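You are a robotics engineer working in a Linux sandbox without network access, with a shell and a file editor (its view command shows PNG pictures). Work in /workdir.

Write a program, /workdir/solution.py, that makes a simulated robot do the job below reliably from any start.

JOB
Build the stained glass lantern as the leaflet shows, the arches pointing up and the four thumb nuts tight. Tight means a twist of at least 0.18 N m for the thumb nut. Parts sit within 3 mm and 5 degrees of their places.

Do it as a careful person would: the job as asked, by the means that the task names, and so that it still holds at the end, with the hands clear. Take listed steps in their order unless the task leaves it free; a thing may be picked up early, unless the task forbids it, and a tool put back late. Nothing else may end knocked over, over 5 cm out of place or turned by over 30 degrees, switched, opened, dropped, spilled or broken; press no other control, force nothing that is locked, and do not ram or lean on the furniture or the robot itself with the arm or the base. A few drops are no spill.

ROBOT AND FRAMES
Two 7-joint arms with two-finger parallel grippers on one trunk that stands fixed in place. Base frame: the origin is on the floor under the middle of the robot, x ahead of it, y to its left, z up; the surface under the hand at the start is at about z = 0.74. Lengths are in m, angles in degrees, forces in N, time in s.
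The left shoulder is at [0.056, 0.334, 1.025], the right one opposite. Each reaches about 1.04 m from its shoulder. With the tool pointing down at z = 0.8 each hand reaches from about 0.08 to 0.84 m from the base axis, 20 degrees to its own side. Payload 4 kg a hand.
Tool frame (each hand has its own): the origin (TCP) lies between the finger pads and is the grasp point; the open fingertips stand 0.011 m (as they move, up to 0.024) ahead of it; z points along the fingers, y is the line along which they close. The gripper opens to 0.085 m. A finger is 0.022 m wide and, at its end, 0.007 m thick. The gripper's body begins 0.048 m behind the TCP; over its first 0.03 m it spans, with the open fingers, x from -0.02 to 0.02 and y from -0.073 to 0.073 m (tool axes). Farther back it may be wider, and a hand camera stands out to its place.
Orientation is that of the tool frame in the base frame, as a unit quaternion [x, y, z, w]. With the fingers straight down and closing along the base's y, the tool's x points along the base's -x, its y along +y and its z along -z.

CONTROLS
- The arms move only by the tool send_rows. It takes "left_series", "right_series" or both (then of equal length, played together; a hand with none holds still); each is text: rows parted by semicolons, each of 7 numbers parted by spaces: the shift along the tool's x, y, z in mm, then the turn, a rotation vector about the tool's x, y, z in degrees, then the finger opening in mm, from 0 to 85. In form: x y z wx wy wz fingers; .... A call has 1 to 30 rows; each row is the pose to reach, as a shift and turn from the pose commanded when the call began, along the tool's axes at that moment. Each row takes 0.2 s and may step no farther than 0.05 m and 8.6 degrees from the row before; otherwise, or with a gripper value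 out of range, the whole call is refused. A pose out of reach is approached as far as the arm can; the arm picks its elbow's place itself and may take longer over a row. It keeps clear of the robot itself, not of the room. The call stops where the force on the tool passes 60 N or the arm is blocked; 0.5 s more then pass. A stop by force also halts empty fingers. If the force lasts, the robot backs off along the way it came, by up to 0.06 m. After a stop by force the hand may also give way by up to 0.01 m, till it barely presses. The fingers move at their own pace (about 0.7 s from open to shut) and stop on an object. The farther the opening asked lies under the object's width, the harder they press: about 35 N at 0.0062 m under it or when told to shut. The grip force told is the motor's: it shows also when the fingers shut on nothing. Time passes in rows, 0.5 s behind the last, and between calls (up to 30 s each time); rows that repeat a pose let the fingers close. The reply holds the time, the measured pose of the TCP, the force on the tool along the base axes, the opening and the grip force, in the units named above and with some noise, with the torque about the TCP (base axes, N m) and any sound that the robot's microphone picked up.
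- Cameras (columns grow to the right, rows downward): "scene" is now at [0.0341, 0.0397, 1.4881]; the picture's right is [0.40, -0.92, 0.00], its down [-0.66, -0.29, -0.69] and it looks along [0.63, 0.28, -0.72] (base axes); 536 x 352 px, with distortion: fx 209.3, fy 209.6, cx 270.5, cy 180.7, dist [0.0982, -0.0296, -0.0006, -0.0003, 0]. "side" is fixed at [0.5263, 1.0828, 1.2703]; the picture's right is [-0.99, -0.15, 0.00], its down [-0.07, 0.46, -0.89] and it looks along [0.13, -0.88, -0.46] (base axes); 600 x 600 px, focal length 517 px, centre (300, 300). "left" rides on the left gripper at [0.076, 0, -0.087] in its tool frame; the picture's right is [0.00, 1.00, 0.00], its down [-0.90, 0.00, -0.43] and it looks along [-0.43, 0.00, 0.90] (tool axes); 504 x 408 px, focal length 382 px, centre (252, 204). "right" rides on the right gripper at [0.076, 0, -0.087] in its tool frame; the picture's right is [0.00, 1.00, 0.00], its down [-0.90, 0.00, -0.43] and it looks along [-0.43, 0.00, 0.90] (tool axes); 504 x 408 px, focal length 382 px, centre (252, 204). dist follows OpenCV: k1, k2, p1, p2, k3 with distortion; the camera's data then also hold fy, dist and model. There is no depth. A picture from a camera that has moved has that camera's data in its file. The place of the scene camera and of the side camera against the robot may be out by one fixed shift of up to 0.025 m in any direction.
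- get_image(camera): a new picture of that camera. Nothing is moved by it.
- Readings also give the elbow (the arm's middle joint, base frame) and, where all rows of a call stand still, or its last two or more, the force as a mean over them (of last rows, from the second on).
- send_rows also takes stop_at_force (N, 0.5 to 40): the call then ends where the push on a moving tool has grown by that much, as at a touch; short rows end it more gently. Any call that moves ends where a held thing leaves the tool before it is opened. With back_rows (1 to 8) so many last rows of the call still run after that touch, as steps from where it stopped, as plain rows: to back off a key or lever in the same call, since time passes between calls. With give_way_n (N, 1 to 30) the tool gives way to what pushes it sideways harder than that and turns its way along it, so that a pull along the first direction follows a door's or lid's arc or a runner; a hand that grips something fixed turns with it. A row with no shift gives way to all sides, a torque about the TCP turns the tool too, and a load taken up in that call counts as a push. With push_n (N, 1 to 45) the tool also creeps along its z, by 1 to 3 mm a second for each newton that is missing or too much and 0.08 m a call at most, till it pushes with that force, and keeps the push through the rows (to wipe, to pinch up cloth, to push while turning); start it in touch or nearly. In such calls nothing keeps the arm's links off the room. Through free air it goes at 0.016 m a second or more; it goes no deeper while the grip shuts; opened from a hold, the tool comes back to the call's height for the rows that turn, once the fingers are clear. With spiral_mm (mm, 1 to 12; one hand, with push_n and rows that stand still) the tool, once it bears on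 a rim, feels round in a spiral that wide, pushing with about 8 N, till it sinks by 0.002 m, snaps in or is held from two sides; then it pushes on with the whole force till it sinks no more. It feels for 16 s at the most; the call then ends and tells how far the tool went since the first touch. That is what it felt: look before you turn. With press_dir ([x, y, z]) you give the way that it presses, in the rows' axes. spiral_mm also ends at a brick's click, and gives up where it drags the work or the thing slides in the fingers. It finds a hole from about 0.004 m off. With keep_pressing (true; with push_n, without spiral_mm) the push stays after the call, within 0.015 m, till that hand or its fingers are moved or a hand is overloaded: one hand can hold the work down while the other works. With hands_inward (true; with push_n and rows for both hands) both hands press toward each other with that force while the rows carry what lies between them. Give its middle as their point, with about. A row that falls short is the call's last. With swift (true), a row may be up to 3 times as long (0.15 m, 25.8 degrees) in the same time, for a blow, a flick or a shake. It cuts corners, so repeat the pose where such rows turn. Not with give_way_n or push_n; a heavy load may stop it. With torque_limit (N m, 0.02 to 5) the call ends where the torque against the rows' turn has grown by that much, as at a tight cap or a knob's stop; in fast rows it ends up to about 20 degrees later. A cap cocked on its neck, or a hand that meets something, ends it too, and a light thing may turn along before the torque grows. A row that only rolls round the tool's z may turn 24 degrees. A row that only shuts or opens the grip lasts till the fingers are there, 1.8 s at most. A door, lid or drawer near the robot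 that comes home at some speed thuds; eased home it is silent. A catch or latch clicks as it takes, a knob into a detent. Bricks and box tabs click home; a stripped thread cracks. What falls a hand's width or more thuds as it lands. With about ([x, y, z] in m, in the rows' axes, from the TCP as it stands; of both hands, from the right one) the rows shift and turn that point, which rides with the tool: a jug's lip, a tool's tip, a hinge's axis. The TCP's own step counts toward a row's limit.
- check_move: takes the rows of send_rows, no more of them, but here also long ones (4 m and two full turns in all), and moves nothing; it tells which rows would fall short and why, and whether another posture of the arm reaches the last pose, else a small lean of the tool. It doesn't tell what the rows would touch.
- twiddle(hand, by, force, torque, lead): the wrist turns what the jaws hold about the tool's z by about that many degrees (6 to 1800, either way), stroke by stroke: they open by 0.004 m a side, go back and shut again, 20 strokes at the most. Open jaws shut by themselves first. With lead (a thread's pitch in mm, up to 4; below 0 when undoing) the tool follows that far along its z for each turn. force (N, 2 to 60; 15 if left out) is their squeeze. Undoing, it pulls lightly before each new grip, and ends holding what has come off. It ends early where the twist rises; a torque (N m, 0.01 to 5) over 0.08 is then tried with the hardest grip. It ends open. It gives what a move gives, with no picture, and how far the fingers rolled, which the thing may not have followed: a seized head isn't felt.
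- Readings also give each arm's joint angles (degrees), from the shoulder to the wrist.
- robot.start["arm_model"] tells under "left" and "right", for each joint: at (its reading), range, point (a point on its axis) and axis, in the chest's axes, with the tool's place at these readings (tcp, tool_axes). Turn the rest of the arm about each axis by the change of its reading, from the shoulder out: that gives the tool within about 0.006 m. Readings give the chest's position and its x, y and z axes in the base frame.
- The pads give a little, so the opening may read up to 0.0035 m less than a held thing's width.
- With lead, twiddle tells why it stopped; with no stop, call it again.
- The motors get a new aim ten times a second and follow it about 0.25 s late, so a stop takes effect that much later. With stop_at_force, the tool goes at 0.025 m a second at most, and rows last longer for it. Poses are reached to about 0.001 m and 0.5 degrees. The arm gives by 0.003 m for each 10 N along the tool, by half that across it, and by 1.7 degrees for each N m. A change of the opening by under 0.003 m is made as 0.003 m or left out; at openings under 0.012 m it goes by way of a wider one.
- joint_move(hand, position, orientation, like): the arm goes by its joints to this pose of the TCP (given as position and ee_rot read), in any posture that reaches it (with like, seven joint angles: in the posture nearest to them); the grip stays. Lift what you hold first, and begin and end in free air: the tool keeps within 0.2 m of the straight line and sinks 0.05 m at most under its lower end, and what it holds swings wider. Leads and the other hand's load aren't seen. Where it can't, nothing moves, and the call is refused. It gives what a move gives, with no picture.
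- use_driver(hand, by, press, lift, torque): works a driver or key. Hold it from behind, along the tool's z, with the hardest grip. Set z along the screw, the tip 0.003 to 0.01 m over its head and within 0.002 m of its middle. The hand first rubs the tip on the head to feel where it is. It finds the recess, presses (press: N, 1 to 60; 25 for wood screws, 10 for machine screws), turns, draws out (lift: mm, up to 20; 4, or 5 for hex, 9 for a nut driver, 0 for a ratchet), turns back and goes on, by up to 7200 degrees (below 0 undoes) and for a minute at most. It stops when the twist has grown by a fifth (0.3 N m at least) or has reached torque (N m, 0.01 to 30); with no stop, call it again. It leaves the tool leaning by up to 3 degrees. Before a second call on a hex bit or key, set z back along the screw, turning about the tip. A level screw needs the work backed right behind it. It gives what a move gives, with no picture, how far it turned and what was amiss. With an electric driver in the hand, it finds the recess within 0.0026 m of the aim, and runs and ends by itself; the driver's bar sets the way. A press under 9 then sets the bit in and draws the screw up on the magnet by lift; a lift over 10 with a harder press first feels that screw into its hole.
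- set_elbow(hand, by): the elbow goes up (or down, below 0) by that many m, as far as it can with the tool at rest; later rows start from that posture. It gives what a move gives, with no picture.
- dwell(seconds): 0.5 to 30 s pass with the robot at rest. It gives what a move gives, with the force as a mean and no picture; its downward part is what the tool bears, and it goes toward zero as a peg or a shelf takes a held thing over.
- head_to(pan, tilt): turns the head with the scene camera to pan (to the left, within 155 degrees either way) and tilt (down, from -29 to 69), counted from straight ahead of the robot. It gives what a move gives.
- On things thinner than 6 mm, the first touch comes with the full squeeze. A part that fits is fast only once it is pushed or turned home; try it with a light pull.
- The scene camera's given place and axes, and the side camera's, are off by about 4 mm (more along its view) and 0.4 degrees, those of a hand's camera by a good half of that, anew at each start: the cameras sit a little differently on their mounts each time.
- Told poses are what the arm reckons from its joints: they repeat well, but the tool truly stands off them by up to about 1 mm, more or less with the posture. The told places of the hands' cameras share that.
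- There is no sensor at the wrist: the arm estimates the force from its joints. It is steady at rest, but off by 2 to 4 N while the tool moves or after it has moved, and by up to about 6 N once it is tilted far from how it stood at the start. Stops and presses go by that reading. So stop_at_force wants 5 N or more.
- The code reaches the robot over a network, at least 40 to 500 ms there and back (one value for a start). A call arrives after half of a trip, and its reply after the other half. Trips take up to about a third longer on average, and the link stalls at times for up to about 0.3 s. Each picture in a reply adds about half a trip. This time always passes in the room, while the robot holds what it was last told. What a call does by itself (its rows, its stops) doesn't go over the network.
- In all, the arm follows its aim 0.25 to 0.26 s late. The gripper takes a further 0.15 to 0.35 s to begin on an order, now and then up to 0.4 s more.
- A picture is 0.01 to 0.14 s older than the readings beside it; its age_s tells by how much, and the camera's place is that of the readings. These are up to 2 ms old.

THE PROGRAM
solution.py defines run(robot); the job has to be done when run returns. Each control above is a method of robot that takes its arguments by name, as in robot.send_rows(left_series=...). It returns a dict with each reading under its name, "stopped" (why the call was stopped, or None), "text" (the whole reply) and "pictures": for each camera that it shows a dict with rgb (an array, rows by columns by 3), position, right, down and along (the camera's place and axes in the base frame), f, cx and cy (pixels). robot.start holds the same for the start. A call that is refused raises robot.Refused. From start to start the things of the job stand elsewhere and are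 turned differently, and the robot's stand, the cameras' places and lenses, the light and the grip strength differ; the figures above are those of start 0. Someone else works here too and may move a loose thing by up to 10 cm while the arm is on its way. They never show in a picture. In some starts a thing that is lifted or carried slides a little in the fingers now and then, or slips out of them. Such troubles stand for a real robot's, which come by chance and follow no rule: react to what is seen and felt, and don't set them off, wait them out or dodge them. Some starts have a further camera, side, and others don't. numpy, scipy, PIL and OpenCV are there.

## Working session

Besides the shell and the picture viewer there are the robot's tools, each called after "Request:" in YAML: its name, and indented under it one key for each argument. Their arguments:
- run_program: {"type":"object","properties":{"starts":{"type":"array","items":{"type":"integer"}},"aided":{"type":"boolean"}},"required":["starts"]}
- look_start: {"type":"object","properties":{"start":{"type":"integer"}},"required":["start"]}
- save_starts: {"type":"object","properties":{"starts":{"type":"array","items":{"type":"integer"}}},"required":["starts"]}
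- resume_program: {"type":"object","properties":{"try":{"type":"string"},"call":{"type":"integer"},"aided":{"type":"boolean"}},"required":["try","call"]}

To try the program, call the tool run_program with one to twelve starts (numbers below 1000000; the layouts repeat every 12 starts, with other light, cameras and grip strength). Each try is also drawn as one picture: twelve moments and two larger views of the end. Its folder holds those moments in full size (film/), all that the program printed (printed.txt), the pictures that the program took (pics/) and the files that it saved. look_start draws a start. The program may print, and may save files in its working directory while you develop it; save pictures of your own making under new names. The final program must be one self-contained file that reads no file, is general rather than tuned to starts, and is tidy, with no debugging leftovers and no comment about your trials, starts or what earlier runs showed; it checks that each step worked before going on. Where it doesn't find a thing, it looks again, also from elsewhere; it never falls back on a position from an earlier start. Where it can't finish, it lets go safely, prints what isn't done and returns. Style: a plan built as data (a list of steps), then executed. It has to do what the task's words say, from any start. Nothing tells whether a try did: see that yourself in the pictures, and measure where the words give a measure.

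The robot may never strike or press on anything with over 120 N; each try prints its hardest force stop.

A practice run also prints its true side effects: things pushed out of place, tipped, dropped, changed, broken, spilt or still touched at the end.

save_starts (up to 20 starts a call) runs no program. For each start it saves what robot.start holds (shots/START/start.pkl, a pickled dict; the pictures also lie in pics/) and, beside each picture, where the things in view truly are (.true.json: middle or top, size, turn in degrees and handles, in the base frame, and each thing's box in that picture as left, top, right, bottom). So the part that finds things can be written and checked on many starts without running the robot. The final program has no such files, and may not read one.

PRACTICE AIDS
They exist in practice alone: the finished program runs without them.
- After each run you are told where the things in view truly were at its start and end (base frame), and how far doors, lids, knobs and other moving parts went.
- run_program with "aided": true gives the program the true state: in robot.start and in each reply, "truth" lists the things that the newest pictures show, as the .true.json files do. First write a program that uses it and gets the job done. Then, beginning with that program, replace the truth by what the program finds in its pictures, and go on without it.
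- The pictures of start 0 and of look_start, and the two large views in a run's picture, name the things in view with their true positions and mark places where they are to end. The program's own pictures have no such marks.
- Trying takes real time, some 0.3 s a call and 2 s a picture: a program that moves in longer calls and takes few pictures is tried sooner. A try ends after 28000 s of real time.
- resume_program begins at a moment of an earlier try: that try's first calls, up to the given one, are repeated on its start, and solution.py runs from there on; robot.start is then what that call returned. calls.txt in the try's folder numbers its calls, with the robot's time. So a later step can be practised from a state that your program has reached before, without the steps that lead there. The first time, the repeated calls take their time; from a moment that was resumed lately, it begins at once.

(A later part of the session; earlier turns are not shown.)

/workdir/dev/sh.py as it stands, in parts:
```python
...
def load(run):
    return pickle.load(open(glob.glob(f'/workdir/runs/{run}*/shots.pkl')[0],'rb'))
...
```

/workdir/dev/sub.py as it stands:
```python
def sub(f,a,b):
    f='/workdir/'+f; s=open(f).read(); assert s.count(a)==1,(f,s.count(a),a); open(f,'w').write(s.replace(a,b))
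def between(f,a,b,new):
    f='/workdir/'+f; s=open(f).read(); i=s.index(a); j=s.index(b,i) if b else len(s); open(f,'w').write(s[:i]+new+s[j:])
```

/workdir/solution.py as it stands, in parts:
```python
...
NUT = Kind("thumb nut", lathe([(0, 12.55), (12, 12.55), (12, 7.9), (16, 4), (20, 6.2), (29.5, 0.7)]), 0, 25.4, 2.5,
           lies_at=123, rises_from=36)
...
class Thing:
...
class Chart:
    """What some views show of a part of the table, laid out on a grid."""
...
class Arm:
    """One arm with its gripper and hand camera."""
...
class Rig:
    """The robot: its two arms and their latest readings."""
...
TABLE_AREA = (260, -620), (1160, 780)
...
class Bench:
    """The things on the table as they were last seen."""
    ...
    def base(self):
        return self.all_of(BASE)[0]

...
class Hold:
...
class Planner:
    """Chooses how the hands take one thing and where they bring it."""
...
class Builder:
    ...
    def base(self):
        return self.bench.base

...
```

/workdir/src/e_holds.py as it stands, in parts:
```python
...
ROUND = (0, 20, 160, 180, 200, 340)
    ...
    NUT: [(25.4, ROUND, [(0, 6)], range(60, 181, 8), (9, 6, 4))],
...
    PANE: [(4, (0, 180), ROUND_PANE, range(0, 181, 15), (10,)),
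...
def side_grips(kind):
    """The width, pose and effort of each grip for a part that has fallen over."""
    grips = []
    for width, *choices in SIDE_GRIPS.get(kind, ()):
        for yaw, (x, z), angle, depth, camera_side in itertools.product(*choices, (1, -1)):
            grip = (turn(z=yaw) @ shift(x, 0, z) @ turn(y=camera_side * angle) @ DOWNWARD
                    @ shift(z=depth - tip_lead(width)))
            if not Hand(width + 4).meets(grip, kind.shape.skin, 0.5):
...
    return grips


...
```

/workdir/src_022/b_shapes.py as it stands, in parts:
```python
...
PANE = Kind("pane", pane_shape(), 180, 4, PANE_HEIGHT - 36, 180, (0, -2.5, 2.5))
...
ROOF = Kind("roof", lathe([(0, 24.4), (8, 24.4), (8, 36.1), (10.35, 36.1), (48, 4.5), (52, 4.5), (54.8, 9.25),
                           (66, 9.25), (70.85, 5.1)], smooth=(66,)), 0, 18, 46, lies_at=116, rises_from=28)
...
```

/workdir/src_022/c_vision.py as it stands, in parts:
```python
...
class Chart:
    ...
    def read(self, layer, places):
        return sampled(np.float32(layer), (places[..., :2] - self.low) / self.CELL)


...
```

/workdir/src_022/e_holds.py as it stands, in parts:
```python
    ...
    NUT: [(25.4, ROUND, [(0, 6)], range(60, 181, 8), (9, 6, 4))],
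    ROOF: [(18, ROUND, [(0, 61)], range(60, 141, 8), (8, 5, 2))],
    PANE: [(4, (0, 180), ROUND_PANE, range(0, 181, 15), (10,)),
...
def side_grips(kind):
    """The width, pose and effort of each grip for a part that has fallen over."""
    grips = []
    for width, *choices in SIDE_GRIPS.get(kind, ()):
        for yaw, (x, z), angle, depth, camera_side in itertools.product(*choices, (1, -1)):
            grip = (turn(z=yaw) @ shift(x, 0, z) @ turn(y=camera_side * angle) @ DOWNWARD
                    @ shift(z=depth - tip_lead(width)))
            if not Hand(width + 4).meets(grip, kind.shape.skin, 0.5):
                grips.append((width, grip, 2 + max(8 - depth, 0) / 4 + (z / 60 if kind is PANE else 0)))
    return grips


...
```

```bash
cd /workdir && cat > /tmp/e3.py <<'EOF'
exec(open('/workdir/dev/sub.py').read())
sub('src/e_holds.py','''    ROOF: [(18, ROUND, [(0, 61)], range(60, 141, 8), (8, 5, 2))],''','''    ROOF: [(18, ROUND, [(0, 61)], range(60, 141, 8), (8, 5, 2)), (72.2, ROUND, [(0, 9)], range(76, 173, 12), (10,))],''')
sub('src/e_holds.py','''2 + max(8 - depth, 0) / 4 + (z / 60 if kind is PANE else 0)''','''2 + max(8 - depth, 0) / 4 + (z / 60 if kind is PANE else 2 * (width > 60))''')
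EOF
python3 /tmp/e3.py; (OMP_NUM_THREADS=1 timeout 500 python3 dev/t_lying.py 14 0 24 > /tmp/l14.txt 2>&1;  OMP_NUM_THREADS=1 timeout 200 python3 dev/t_lying.py 3 0 24 >> /tmp/l14.txt 2>&1 ) &  OMP_NUM_THREADS=1 timeout 450 python3 dev/t_lying.py 7 0 24; wait; cat /tmp/l14.txt
```

```text
0 red pane [735. 206.] hd -45 gap 4 -> FAIL no hand can get at the red pane cpu 0
1 red pane [477. 282.] hd 111 gap 7 -> red pa:l0 [hand_over] red pa:r45 OK cpu 1
2 red pane [668. 147.] hd -105 gap 4 -> red pa:l10 [hand_over] red pa:r44 [hand_over] red pa:l37 OK cpu 5
3 red pane [625. 174.] hd -84 gap 4 -> FAIL no hand can get at the red pane cpu 0
4 red pane [545.  80.] hd -102 gap 4 -> FAIL no hand can get at the red pane cpu 0
5 red pane [520. 214.] hd 171 gap 4 -> red pa:l0 [hand_over] red pa:r45 [hand_over] red pa:l45 OK cpu 4
6 red pane [588.  39.] hd -151 gap 4 -> FAIL no hand can get at the red pane cpu 0
7 red pane [732. 219.] hd 9 gap 4 -> red pa:l0 [hand_over] red pa:r45 OK cpu 1
8 red pane [ 526. -116.] hd -98 gap 4 -> red pa:l0 [hand_over] red pa:r45 OK cpu 1
9 red pane [568.  -5.] hd -97 gap 4 -> red pa:l20 [hand_over] red pa:r42 [hand_over] red pa:l37 OK cpu 4
10 red pane [531.  85.] hd 166 gap 4 -> FAIL no hand can get at the red pane cpu 0
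11 red pane [562.  72.] hd -97 gap 4 -> red pa:r10 [hand_over] red pa:l40 OK cpu 1
0 red pane [523. 352.] hd 156 gap 4 -> red pa:l0 [hand_over] red pa:r45 [hand_over] red pa:l37 OK cpu 6
1 red pane [422. 251.] hd -129 gap 53 -> red pa:l0 [hand_over] red pa:r45 OK cpu 1
2 red pane [579. 261.] hd 82 gap 3 -> FAIL no hand can get at the red pane cpu 0
3 red pane [501. 207.] hd 171 gap 4 -> red pa:r0 [hand_over] red pa:l45 OK cpu 1
4 red pane [549.  46.] hd -75 gap 4 -> FAIL no hand can get at the red pane cpu 0
5 red pane [548. 141.] hd -143 gap 4 -> red pa:r10 [hand_over] red pa:l40 OK cpu 1
6 red pane [616.  63.] hd -56 gap 4 -> FAIL no hand can get at the red pane cpu 0
7 red pane [655. 162.] hd -73 gap 4 -> FAIL no hand can get at the red pane cpu 0
8 red pane [631.  43.] hd -12 gap 4 -> FAIL no hand can get at the red pane cpu 0
9 red pane [555.  97.] hd 94 gap 4 -> red pa:l20 [hand_over] red pa:r42 [hand_over] red pa:l37 OK cpu 4
10 red pane [514. 108.] hd 5 gap 4 -> FAIL no hand can get at the red pane cpu 0
11 red pane [632. 119.] hd -82 gap 4 -> FAIL no hand can get at the red pane cpu 0
0 roof [488.  66.] hd -97 gap 2 -> roof:l40 [set_down] roof:l24 OK cpu 2
1 roof [ 596. -222.] hd 63 gap 39 -> roof:r40 [set_down] roof:r24 OK cpu 2
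2 roof [733. 161.] hd -7 gap 10 -> roof:l8 [set_down] roof:l44 [set_down] roof:l24 OK cpu 4
3 roof [728. 112.] hd 140 gap 7 -> roof:l19 [set_down] roof:l40 [set_down] roof:l24 OK cpu 5
4 roof [626.  79.] hd 129 gap 27 -> roof:l19 [set_down] roof:l40 [set_down] roof:l24 OK cpu 5
5 roof [841. 148.] hd 122 gap 91 -> roof:l40 [set_down] roof:l28 OK cpu 1
6 roof [ 883. -154.] hd 54 gap 146 -> roof:r26 [set_down] roof:l40 [set_down] roof:l24 OK cpu 3
7 roof [796. 122.] hd 19 gap 32 -> roof:l19 [set_down] roof:l40 [set_down] roof:l24 OK cpu 2
8 roof [ 549. -139.] hd -26 gap 11 -> roof:r44 [set_down] roof:r24 OK cpu 1
9 roof [ 689. -266.] hd 179 gap 160 -> roof:l44 [set_down] roof:l28 OK cpu 1
10 roof [657. -11.] hd -96 gap 10 -> roof:r40 [set_down] roof:r24 OK cpu 1
11 roof [787.  50.] hd -98 gap 26 -> roof:r48 [set_down] roof:l16 OK cpu 1
0 roof [554. -29.] hd -49 gap 111 -> roof:r40 [set_down] roof:l24 OK cpu 2
1 roof [ 593. -223.] hd -10 gap 29 -> roof:r44 [set_down] roof:r24 OK cpu 1
2 roof [713. 160.] hd 84 gap 13 -> roof:l48 [set_down] roof:l16 OK cpu 1
3 roof [784. 123.] hd -166 gap 59 -> roof:l44 [set_down] roof:l28 OK cpu 1
4 roof [573. -48.] hd -96 gap 3 -> roof:r40 [set_down] roof:r24 OK cpu 1
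5 roof [843.  19.] hd 6 gap 77 -> roof:l26 [set_down] roof:l40 [set_down] roof:l24 OK cpu 3
6 roof [842. -42.] hd 24 gap 105 -> roof:r26 [set_down] roof:r40 [set_down] roof:r18 OK cpu 3
7 roof [808. 225.] hd 155 gap 58 -> roof:l44 [set_down] roof:l28 OK cpu 1
8 roof [ 759. -296.] hd 87 gap 71 -> roof:r44 [set_down] roof:r24 OK cpu 1
9 roof [ 604. -336.] hd -149 gap 146 -> roof:r44 [set_down] roof:r18 OK cpu 1
10 roof [639.  17.] hd 104 gap 7 -> roof:r26 [set_down] roof:r44 [set_down] roof:r28 OK cpu 5
11 roof [811.  81.] hd -15 gap 36 -> FAIL no hand can get at the roof cpu 0
0 post [539. 286.] hd 129 gap 4 -> post:l45 [set_down] [unwind] post:l0 OK cpu 1
1 post [655. -15.] hd 19 gap 3 -> post:r0 [set_down] post:r45 [set_down] post:r10 OK cpu 2
2 post [725.  30.] hd -49 gap 32 -> post:l0 [set_down] post:l45 [set_down] post:l0 OK cpu 4
3 post [691.  28.] hd 6 gap 5 -> post:l0 [set_down] post:l45 [set_down] post:l0 OK cpu 3
4 post [715.  36.] hd 24 gap 30 -> post:l0 [set_down] post:l45 [set_down] post:l0 OK cpu 2
5 post [741.  93.] hd 87 gap 8 -> post:r30 [set_down] post:l45 [set_down] post:l0 OK cpu 2
6 post [761.   1.] hd -15 gap 24 -> post:l15 [set_down] post:l45 [set_down] post:l0 OK cpu 2
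7 post [754. -53.] hd -55 gap 11 -> post:l15 [set_down] post:l45 [set_down] post:l10 OK cpu 5
8 post [ 765. -111.] hd -43 gap 29 -> post:r0 [set_down] post:r45 [set_down] post:r0 OK cpu 2
9 post [591. -52.] hd -27 gap 7 -> post:l0 [set_down] post:l45 [set_down] post:l10 OK cpu 2
10 post [ 655. -104.] hd 51 gap 29 -> post:r0 [set_down] post:r45 [set_down] post:r0 OK cpu 2
11 post [542.  95.] hd 142 gap 2 -> post:r45 [set_down] post:l10 OK cpu 1
0 post [605. 101.] hd -7 gap 14 -> post:l0 [set_down] post:l45 [set_down] post:l0 OK cpu 3
1 post [623. -15.] hd -8 gap 19 -> post:l0 [set_down] post:l45 [set_down] post:l0 OK cpu 4
2 post [712.  82.] hd -46 gap 7 -> post:l0 [set_down] post:l45 [set_down] post:l0 OK cpu 4
3 post [690.  38.] hd -30 gap 15 -> post:l0 [set_down] post:l45 [set_down] post:l0 OK cpu 4
4 post [505. -89.] hd -117 gap 30 -> post:l45 [set_down] post:l0 OK cpu 1
5 post [791.  44.] hd 66 gap 34 -> post:r30 [set_down] post:l45 [set_down] post:l0 OK cpu 2
6 post [ 643. -270.] hd -67 gap 59 -> post:r45 [set_down] post:r0 OK cpu 1
7 post [544.  51.] hd -179 gap 5 -> post:l45 [set_down] [unwind] post:l10 OK cpu 1
8 post [749. -79.] hd -1 gap 17 -> post:r0 [set_down] post:r45 [set_down] post:r0 OK cpu 1
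9 post [461.  28.] hd 142 gap 20 -> post:r45 [set_down] post:r10 OK cpu 1
10 post [613. -17.] hd 6 gap 17 -> FAIL no hand can get at the post cpu 0
11 post [ 688. -109.] hd -153 gap 4 -> post:l45 [set_down] post:l10 OK cpu 1
```

```bash
cd /workdir && ls runs/015_start*/drops.pkl /tmp/F*.pkl; ls runs | tr '\n' ' '; ls dev; (OMP_NUM_THREADS=1 timeout 550 python3 dev/t_recover.py 0 1 2 3 4 5 > /tmp/r1.txt 2>&1 &  OMP_NUM_THREADS=1 timeout 550 python3 dev/t_recover.py 6 7 8 9 10 11 > /tmp/r2.txt 2>&1; wait); cat /tmp/r1.txt /tmp/r2.txt | cut -c1-170
```

```text
/tmp/F0.pkl
/tmp/F1.pkl
/tmp/F10.pkl
/tmp/F11.pkl
/tmp/F2.pkl
/tmp/F3.pkl
/tmp/F4.pkl
/tmp/F9.pkl
runs/015_start0/drops.pkl
runs/015_start1/drops.pkl
runs/015_start10/drops.pkl
runs/015_start11/drops.pkl
runs/015_start2/drops.pkl
runs/015_start3/drops.pkl
runs/015_start4/drops.pkl
runs/015_start9/drops.pkl
002_start7 003_start7 004_start0 004_start1 004_start10 004_start11 004_start19 004_start2 004_start3 004_start4 004_start5 004_start6 004_start8 004_start9 005_start10 006_start10 007_start22 008_start12 008_start13 008_start14 008_start15 008_start16 008_start17 008_start18 008_start20 008_start21 008_start23 008_start31 008_start34 009_start0 009_start1 009_start10 009_start11 009_start2 009_start3 009_start4 009_start5 009_start6 009_start7 009_start8 009_start9 010_start10 011_start10 012_start10 013_start36 013_start37 013_start38 013_start39 013_start40 013_start41 013_start42 013_start43 013_start44 013_start45 013_start46 013_start47 014_start48 014_start49 014_start50 014_start51 014_start52 014_start53 014_start54 014_start55 014_start56 014_start57 014_start58 014_start59 015_start0 015_start1 015_start10 015_start11 015_start2 015_start3 015_start4 015_start9 016_start60 016_start61 016_start62 016_start63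 016_start64 016_start65 016_start66 016_start67 016_start68 016_start69 016_start70 016_start71 017_start62 018_start62 019_start62 020_start61 021_start72 021_start73 021_start74 021_start75 021_start76 021_start77 021_start78 021_start79 021_start80 021_start81 021_start82 021_start83 022_start72 022_start73 022_start74 022_start77 022_start78 022_start87 022_start88 022_start91 022_start92 022_start93 022_start94 022_start95 dr.py
drops.py
g1.py
g2.py
geo.py
hook.py
lib.py
mock.py
mont.py
mot0.py
mot1.py
ov.py
p_search.py
p_search2.py
plan.py
post.py
post2.py
sh.py
slides.py
sub.py
t_cal.py
t_candle.py
t_crown.py
t_false.py
t_fine.py
t_insp.py
t_lathe.py
t_lay.py
t_load.py
t_lying.py
t_nut.py
t_recover.py
t_search.py
t_slide.py
t_survey.py
tr_ctx.sh
x_torque.py
0 0 post lean 0 low 6 CLASH -> post:l0 OK cpu 0
0 1 green pane lean 103 low 0  -> green :l8 [hand_over] green :r42 [hand_over] green :l67 OK cpu 5
0 2 post lean 90 low 0  -> post:l45 [set_down] post:l0 OK cpu 1
0 3 yellow pane lean 36 low 21  -> yellow:l14 [hand_over] yellow:r54 [hand_over] yellow:l60 OK cpu 4
0 4 candle lean 90 low 0  -> candle:r45 [set_down] candle:l0 OK cpu 2
0 5 post lean 37 low 17 CLASH -> post:l27 OK cpu 0
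0 6 red pane lean 96 low 0  -> red pa:l15 [hand_over] red pa:r42 [hand_over] red pa:l67 OK cpu 5
0 7 roof lean 115 low 0  -> roof:r39 [set_down] roof:l24 OK cpu 2
0 8 crown plate lean 0 low 0  -> crown :l0 OK cpu 0
1 0 post lean 75 low 0  -> post:r15 [set_down] post:l45 [set_down] post:l0 OK cpu 6
1 1 green pane lean 0 low 7 CLASH -> green :l0 OK cpu 0
1 2 thumb nut lean 0 low 0  -> thumb :l0 OK cpu 0
1 3 post lean 90 low 0  -> post:r0 [set_down] post:r45 [set_down] post:r0 OK cpu 4
1 4 yellow pane lean 110 low 0  -> yellow:l3 [hand_over] yellow:r55 OK cpu 1
1 5 thumb nut lean 0 low 0  -> thumb :r0 OK cpu 0
1 6 post lean 90 low 0  -> post:r5 [set_down] post:r45 [set_down] post:r0 OK cpu 2
1 7 red pane lean 90 low 0  -> FAIL no hand can get at the red pane cpu 0
1 8 thumb nut lean 0 low 0  -> thumb :r0 OK cpu 0
1 9 roof lean 115 low 0  -> FAIL no hand can get at the roof cpu 1
2 0 post lean 90 low 0  -> post:l0 [set_down] post:l45 [set_down] post:l0 OK cpu 4
2 1 green pane lean 0 low 23  -> green :l2 OK cpu 0
2 2 thumb nut lean 0 low 0  -> thumb :l0 OK cpu 0
2 3 post lean 78 low 0  -> post:l46 [set_down] [unwind] post:l45 [set_down] post:l0 OK cpu 4
2 4 yellow pane lean 91 low 0 CLASH -> FAIL no hand can get at the yellow pane cpu 0
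2 6 candle lean 0 low 0  -> candle:l10 OK cpu 1
2 7 post lean 90 low 0  -> post:r45 [set_down] post:l0 OK cpu 1
2 8 red pane lean 100 low 4  -> red pa:l40 [hand_over] red pa:r68 [hand_over] red pa:l27 OK cpu 4
2 9 roof lean 0 low 0  -> roof:l20 OK cpu 0
2 10 crown plate lean 0 low 0  -> crown :l0 OK cpu 0
3 0 green pane lean 90 low 0  -> green :l20 [hand_over] green :r55 OK cpu 1
3 1 yellow pane lean 24 low 0 CLASH -> yellow:l15 [hand_over] yellow:r38 [hand_over] yellow:l30 OK cpu 6
3 2 thumb nut lean 123 low 0  -> thumb :l19 [set_down] thumb :l39 [set_down] thumb :l36 OK cpu 7
3 3 red pane lean 90 low 0  -> red pa:l0 [hand_over] red pa:r45 OK cpu 1
3 4 thumb nut lean 127 low 0  -> [unwind] thumb :r43 [set_down] thumb :l36 OK cpu 3
3 5 crown plate lean 15 low 0  -> crown :l15 OK cpu 0
4 0 post lean 90 low 0  -> post:l4 [set_down] post:l45 [set_down] post:l0 OK cpu 8
4 1 green pane lean 14 low 0 CLASH -> green :l21 [hand_over] green :r30 [hand_over] green :l38 OK cpu 5
4 2 thumb nut lean 4 low 19  -> FAIL no hand can get at the thumb nut cpu 1
4 3 post lean 90 low 19  -> post:r45 [set_down] post:r0 OK cpu 1
4 4 yellow pane lean 90 low 0 CLASH -> FAIL no hand can get at the yellow pane cpu 0
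4 5 thumb nut lean 123 low 0  -> thumb :r39 [set_down] thumb :r36 OK cpu 2
4 6 candle lean 0 low 0  -> candle:l0 OK cpu 1
4 7 post lean 90 low 21 CLASH -> post:r45 [set_down] [unwind] post:r0 OK cpu 1
4 8 red pane lean 3 low 6 CLASH -> red pa:l0 OK cpu 0
4 9 thumb nut lean 0 low 0  -> thumb :r40 [set_down] thumb :l0 OK cpu 1
4 10 roof lean 0 low 0  -> roof:l20 OK cpu 0
4 11 crown plate lean 0 low 3  -> crown :l10 OK cpu 0
Traceback (most recent call last):
  File "/workdir/dev/t_recover.py", line 5, in <module>
    d0=f'/workdir/runs/015_start{n}'; S=pickle.load(open(d0+'/shots.pkl','rb')); D=pickle.load(open(d0+'/drops.pkl','rb')); F=pickle.load(open(f'/tmp/F{n}.pkl','rb'))
                                                    ~~~~^^^^^^^^^^^^^^^^^^^^^^
FileNotFoundError: [Errno 2] No such file or directory: '/workdir/runs/015_start5/shots.pkl'
Traceback (most recent call last):
  File "/workdir/dev/t_recover.py", line 5, in <module>
    d0=f'/workdir/runs/015_start{n}'; S=pickle.load(open(d0+'/shots.pkl','rb')); D=pickle.load(open(d0+'/drops.pkl','rb')); F=pickle.load(open(f'/tmp/F{n}.pkl','rb'))
                                                    ~~~~^^^^^^^^^^^^^^^^^^^^^^
FileNotFoundError: [Errno 2] No such file or directory: '/workdir/runs/015_start6/shots.pkl'
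```

```bash
cd /workdir && python3 - <<'EOF'
exec(open('/workdir/dev/sub.py').read())
sub('src/e_holds.py','''                grips.append((width, grip, 2 + max(8 - depth, 0) / 4 + (z / 60 if kind is PANE else 2 * (width > 60))))''',
'''                wobble = {PANE: z / 60, ROOF: 8 * (z < 30)}.get(kind, 0)
                grips.append((width, grip, 2 + max(8 - depth, 0) / 4 + wobble))''')
EOF
ls dev/*.py | wc -l; grep -n "RESUME\|states.pkl" -r dev/*.py dev/*.sh | cut -c1-200; ls *.py *.sh; cat runs/020_start61/solution.py | tail -40 | cut -c1-220
```

```text
36
dev/hook.py:115:    open('log.txt','w').write('\n'.join(_LOG)+'\n'); _pk.dump(_SH,open('shots.pkl','wb')); _pk.dump(_STATES,open('states.pkl','wb'))
dev/t_lying.py:19:    St=pickle.load(open('/workdir/runs/022_start78/states.pkl','rb'))
build.sh
solution.py
tr.py
import numpy as np
def run(robot):
    def show(tag,r): print(tag,r['time'],r['left_position'],r['left_ee_rot'],r['left_joint angles'],r['left_elbow'],r['stopped'])
    r=robot.start; show('start',r)
    r=robot.send_rows(left_series=';'.join(f'0 0 {-20*i} 0 0 0 85' for i in range(1,5))); show('up',r)
    for p,like in (([0.40,0.52,1.10],[0,15,0,90,0,80,0]),([0.5,0.33,1.15],[0,15,0,90,0,80,0]),([0.6,0.33,1.25],[0,15,0,90,0,80,0])):
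        try:
            r=robot.joint_move(hand='left',position=p,orientation=[1,0,0,0],like=like); show('jm',r); print(r['text'][-400:])
            if r['left_joint angles'][5]>0: break
        except robot.Refused as e: print('refused',p,e)
```

```bash
cd /workdir && cat > dev/res.py <<'EOF'
# python3 dev/res.py RUN CALL [extra.py] : builds a solution.py that goes on from a saved state
import sys,glob,pickle,base64,zlib
St=pickle.load(open(f'/workdir/runs/{sys.argv[1]}/states.pkl','rb'))
if len(sys.argv)<3:
    for c,s in St.items(): print(c,pickle.loads(s)['step'],end='; ')
    sys.exit()
src=''.join(open(f).read() for f in sorted(glob.glob('/workdir/src/*.py')))+open('/workdir/dev/hook.py').read()
src+='''
import base64,zlib
_S=_pk.loads(zlib.decompress(base64.b64decode(%r)))
def _restore(b,robot,seats):
    _ST['b']=b; K={k.name:k for k in list(globals().values()) if isinstance(k,Kind)}
    b.bench=Bench(seats); P=[Thing(K[k],p,n) for k,n,p,r in _S['pieces']]
    for t,x in zip(P,_S['pieces']): t.riders=[P[i] for i in x[3]]
    b.bench.things=[P[i] for i in _S['things']]; b.lost=[P[i] for i in _S['lost']]; b.front_known=_S['front']; b.bench.failed_grasps=_S['failed']
    b.tightened=[t for t in b.base.riders if t.kind is NUT]
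    b.bench.chart=Chart([],*TABLE_AREA); sh=tuple(b.bench.chart.size[::-1]); b.bench.bare=np.unpackbits(_S['bare'])[:sh[0]*sh[1]].reshape(sh)>0
    b.rig=Rig.__new__(Rig); b.rig.robot=robot; b.rig.reading=_S['reading']; b.rig.arms=[]
    for d in _S['arms']:
        a=Arm.__new__(Arm); a.__dict__.update(d); a.rig=b.rig; a.load=None if d['load'] is None else P[d['load']]; a.hold=d['hold'] and Hold(arm=a,**d['hold']); b.rig.arms.append(a)
    EXTRA(b)
def EXTRA(b): pass
Builder.__init__=_restore
PLAN=PLAN[_S['step']:]
'''%base64.b64encode(zlib.compress(St[int(sys.argv[2])]))
if len(sys.argv)>3: src+=open(sys.argv[3]).read()
open('/workdir/solution.py','w').write(src)
EOF
cat > /tmp/x1.py <<'EOF'
_first=[1]
_sh=Planner.side_holds
def _side(s,arms):
    H=_sh(s,arms)
    return [h for h in H if h.width>60] if _ST['call']<3 else H
Planner.side_holds=_side
EOF
python3 dev/res.py 022_start78; python3 dev/res.py 022_start78 718 /tmp/x1.py; sed -n 716,721p runs/022_start78/calls.txt | cut -c1-120
```

```text
0 0; 19 1; 41 2; 52 3; 59 4; 68 4; 75 4; 83 4; 97 5; 105 5; 120 6; 128 6; 145 7; 153 7; 170 8; 178 8; 193 9; 201 9; 235 9; 248 10; 256 10; 269 11; 277 11; 290 12; 298 12; 313 13; 323 13; 337 14; 345 14; 386 15; 405 15; 450 16; 458 16; 459 16; 482 16; 490 16; 535 17; 544 17; 551 17; 560 17; 584 17; 593 17; 634 18; 643 18; 644 18; 667 18; 669 18; 691 18; 696 18; 718 18; 726 18; 753 18; 761 18; 788 18; 796 18; 823 18; 831 18; 858 18; 866 18; 893 -1; 716 2058.5 s get_image
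717 2062.6 s send_rows
718 2063.1 s get_image
719 2075.9 s send_rows
720 2076.3 s get_image
721 2081.3 s send_rows
```

Request:
resume_program:
  try: "022_start78"
  call: 718

```text
start 78: the program ran to its end; ended at 2234 s after 66 calls; force stops 0; side effects: none; picture: runs/023_start78/film.png
truly, at the start (base frame, m): lantern base middle [0.658, 0.055, 0.807], turned 175.0 degrees; corner post middle [0.604, -0.07, 0.801], turned -92.0 degrees; corner post middle [0.602, -0.136, 0.801], turned -92.0 degrees; corner post middle [0.67, -0.072, 0.801], turned -92.0 degrees; corner post middle [0.668, -0.138, 0.801], turned -92.0 degrees; candle middle [0.812, -0.047, 0.765], turned -27.0 degrees; blue pane middle [0.664, 0.232, 0.798], turned -87.0 degrees; red pane middle [0.56, 0.227, 0.798], turned -87.0 degrees; green pane middle [0.716, 0.234, 0.798], turned -87.0 degrees; yellow pane middle [0.612, 0.229, 0.798], turned -87.0 degrees; crown plate middle [0.847, 0.398, 0.749], turned 179.0 degrees; lantern roof middle [0.859, -0.144, 0.775], turned 167.0 degrees; thumb nut middle [0.74, -0.221, 0.754], turned -23.0 degrees; thumb nut middle [0.51, -0.134, 0.754], turned 98.0 degrees; thumb nut middle [0.993, -0.201, 0.754], turned -20.0 degrees; thumb nut middle [0.759, -0.145, 0.754], turned 60.0 degrees
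truly, at the end (base frame, m): lantern base middle [0.626, 0.073, 0.807], turned 176.0 degrees; corner post middle [0.675, 0.115, 0.808], turned -94.0 degrees; corner post middle [0.583, 0.121, 0.808], turned -94.0 degrees; corner post middle [0.576, 0.03, 0.808], turned -94.0 degrees; corner post middle [0.668, 0.023, 0.808], turned -92.0 degrees; candle middle [0.626, 0.072, 0.783], turned -44.0 degrees; blue pane middle [0.629, 0.118, 0.81], turned -4.0 degrees; red pane middle [0.58, 0.075, 0.81], turned -94.0 degrees; green pane middle [0.622, 0.026, 0.81], turned -4.0 degrees; yellow pane middle [0.671, 0.069, 0.81], turned -94.0 degrees; crown plate middle [0.626, 0.072, 0.872], turned 176.0 degrees; lantern roof middle [0.626, 0.072, 0.908], turned 179.0 degrees; thumb nut middle [0.577, 0.029, 0.881], turned -9.0 degrees; thumb nut middle [0.674, 0.115, 0.881], turned 124.0 degrees; thumb nut middle [0.668, 0.023, 0.881], turned 51.0 degrees; thumb nut middle [0.583, 0.121, 0.881], turned 25.0 degrees
The lantern is built.
```

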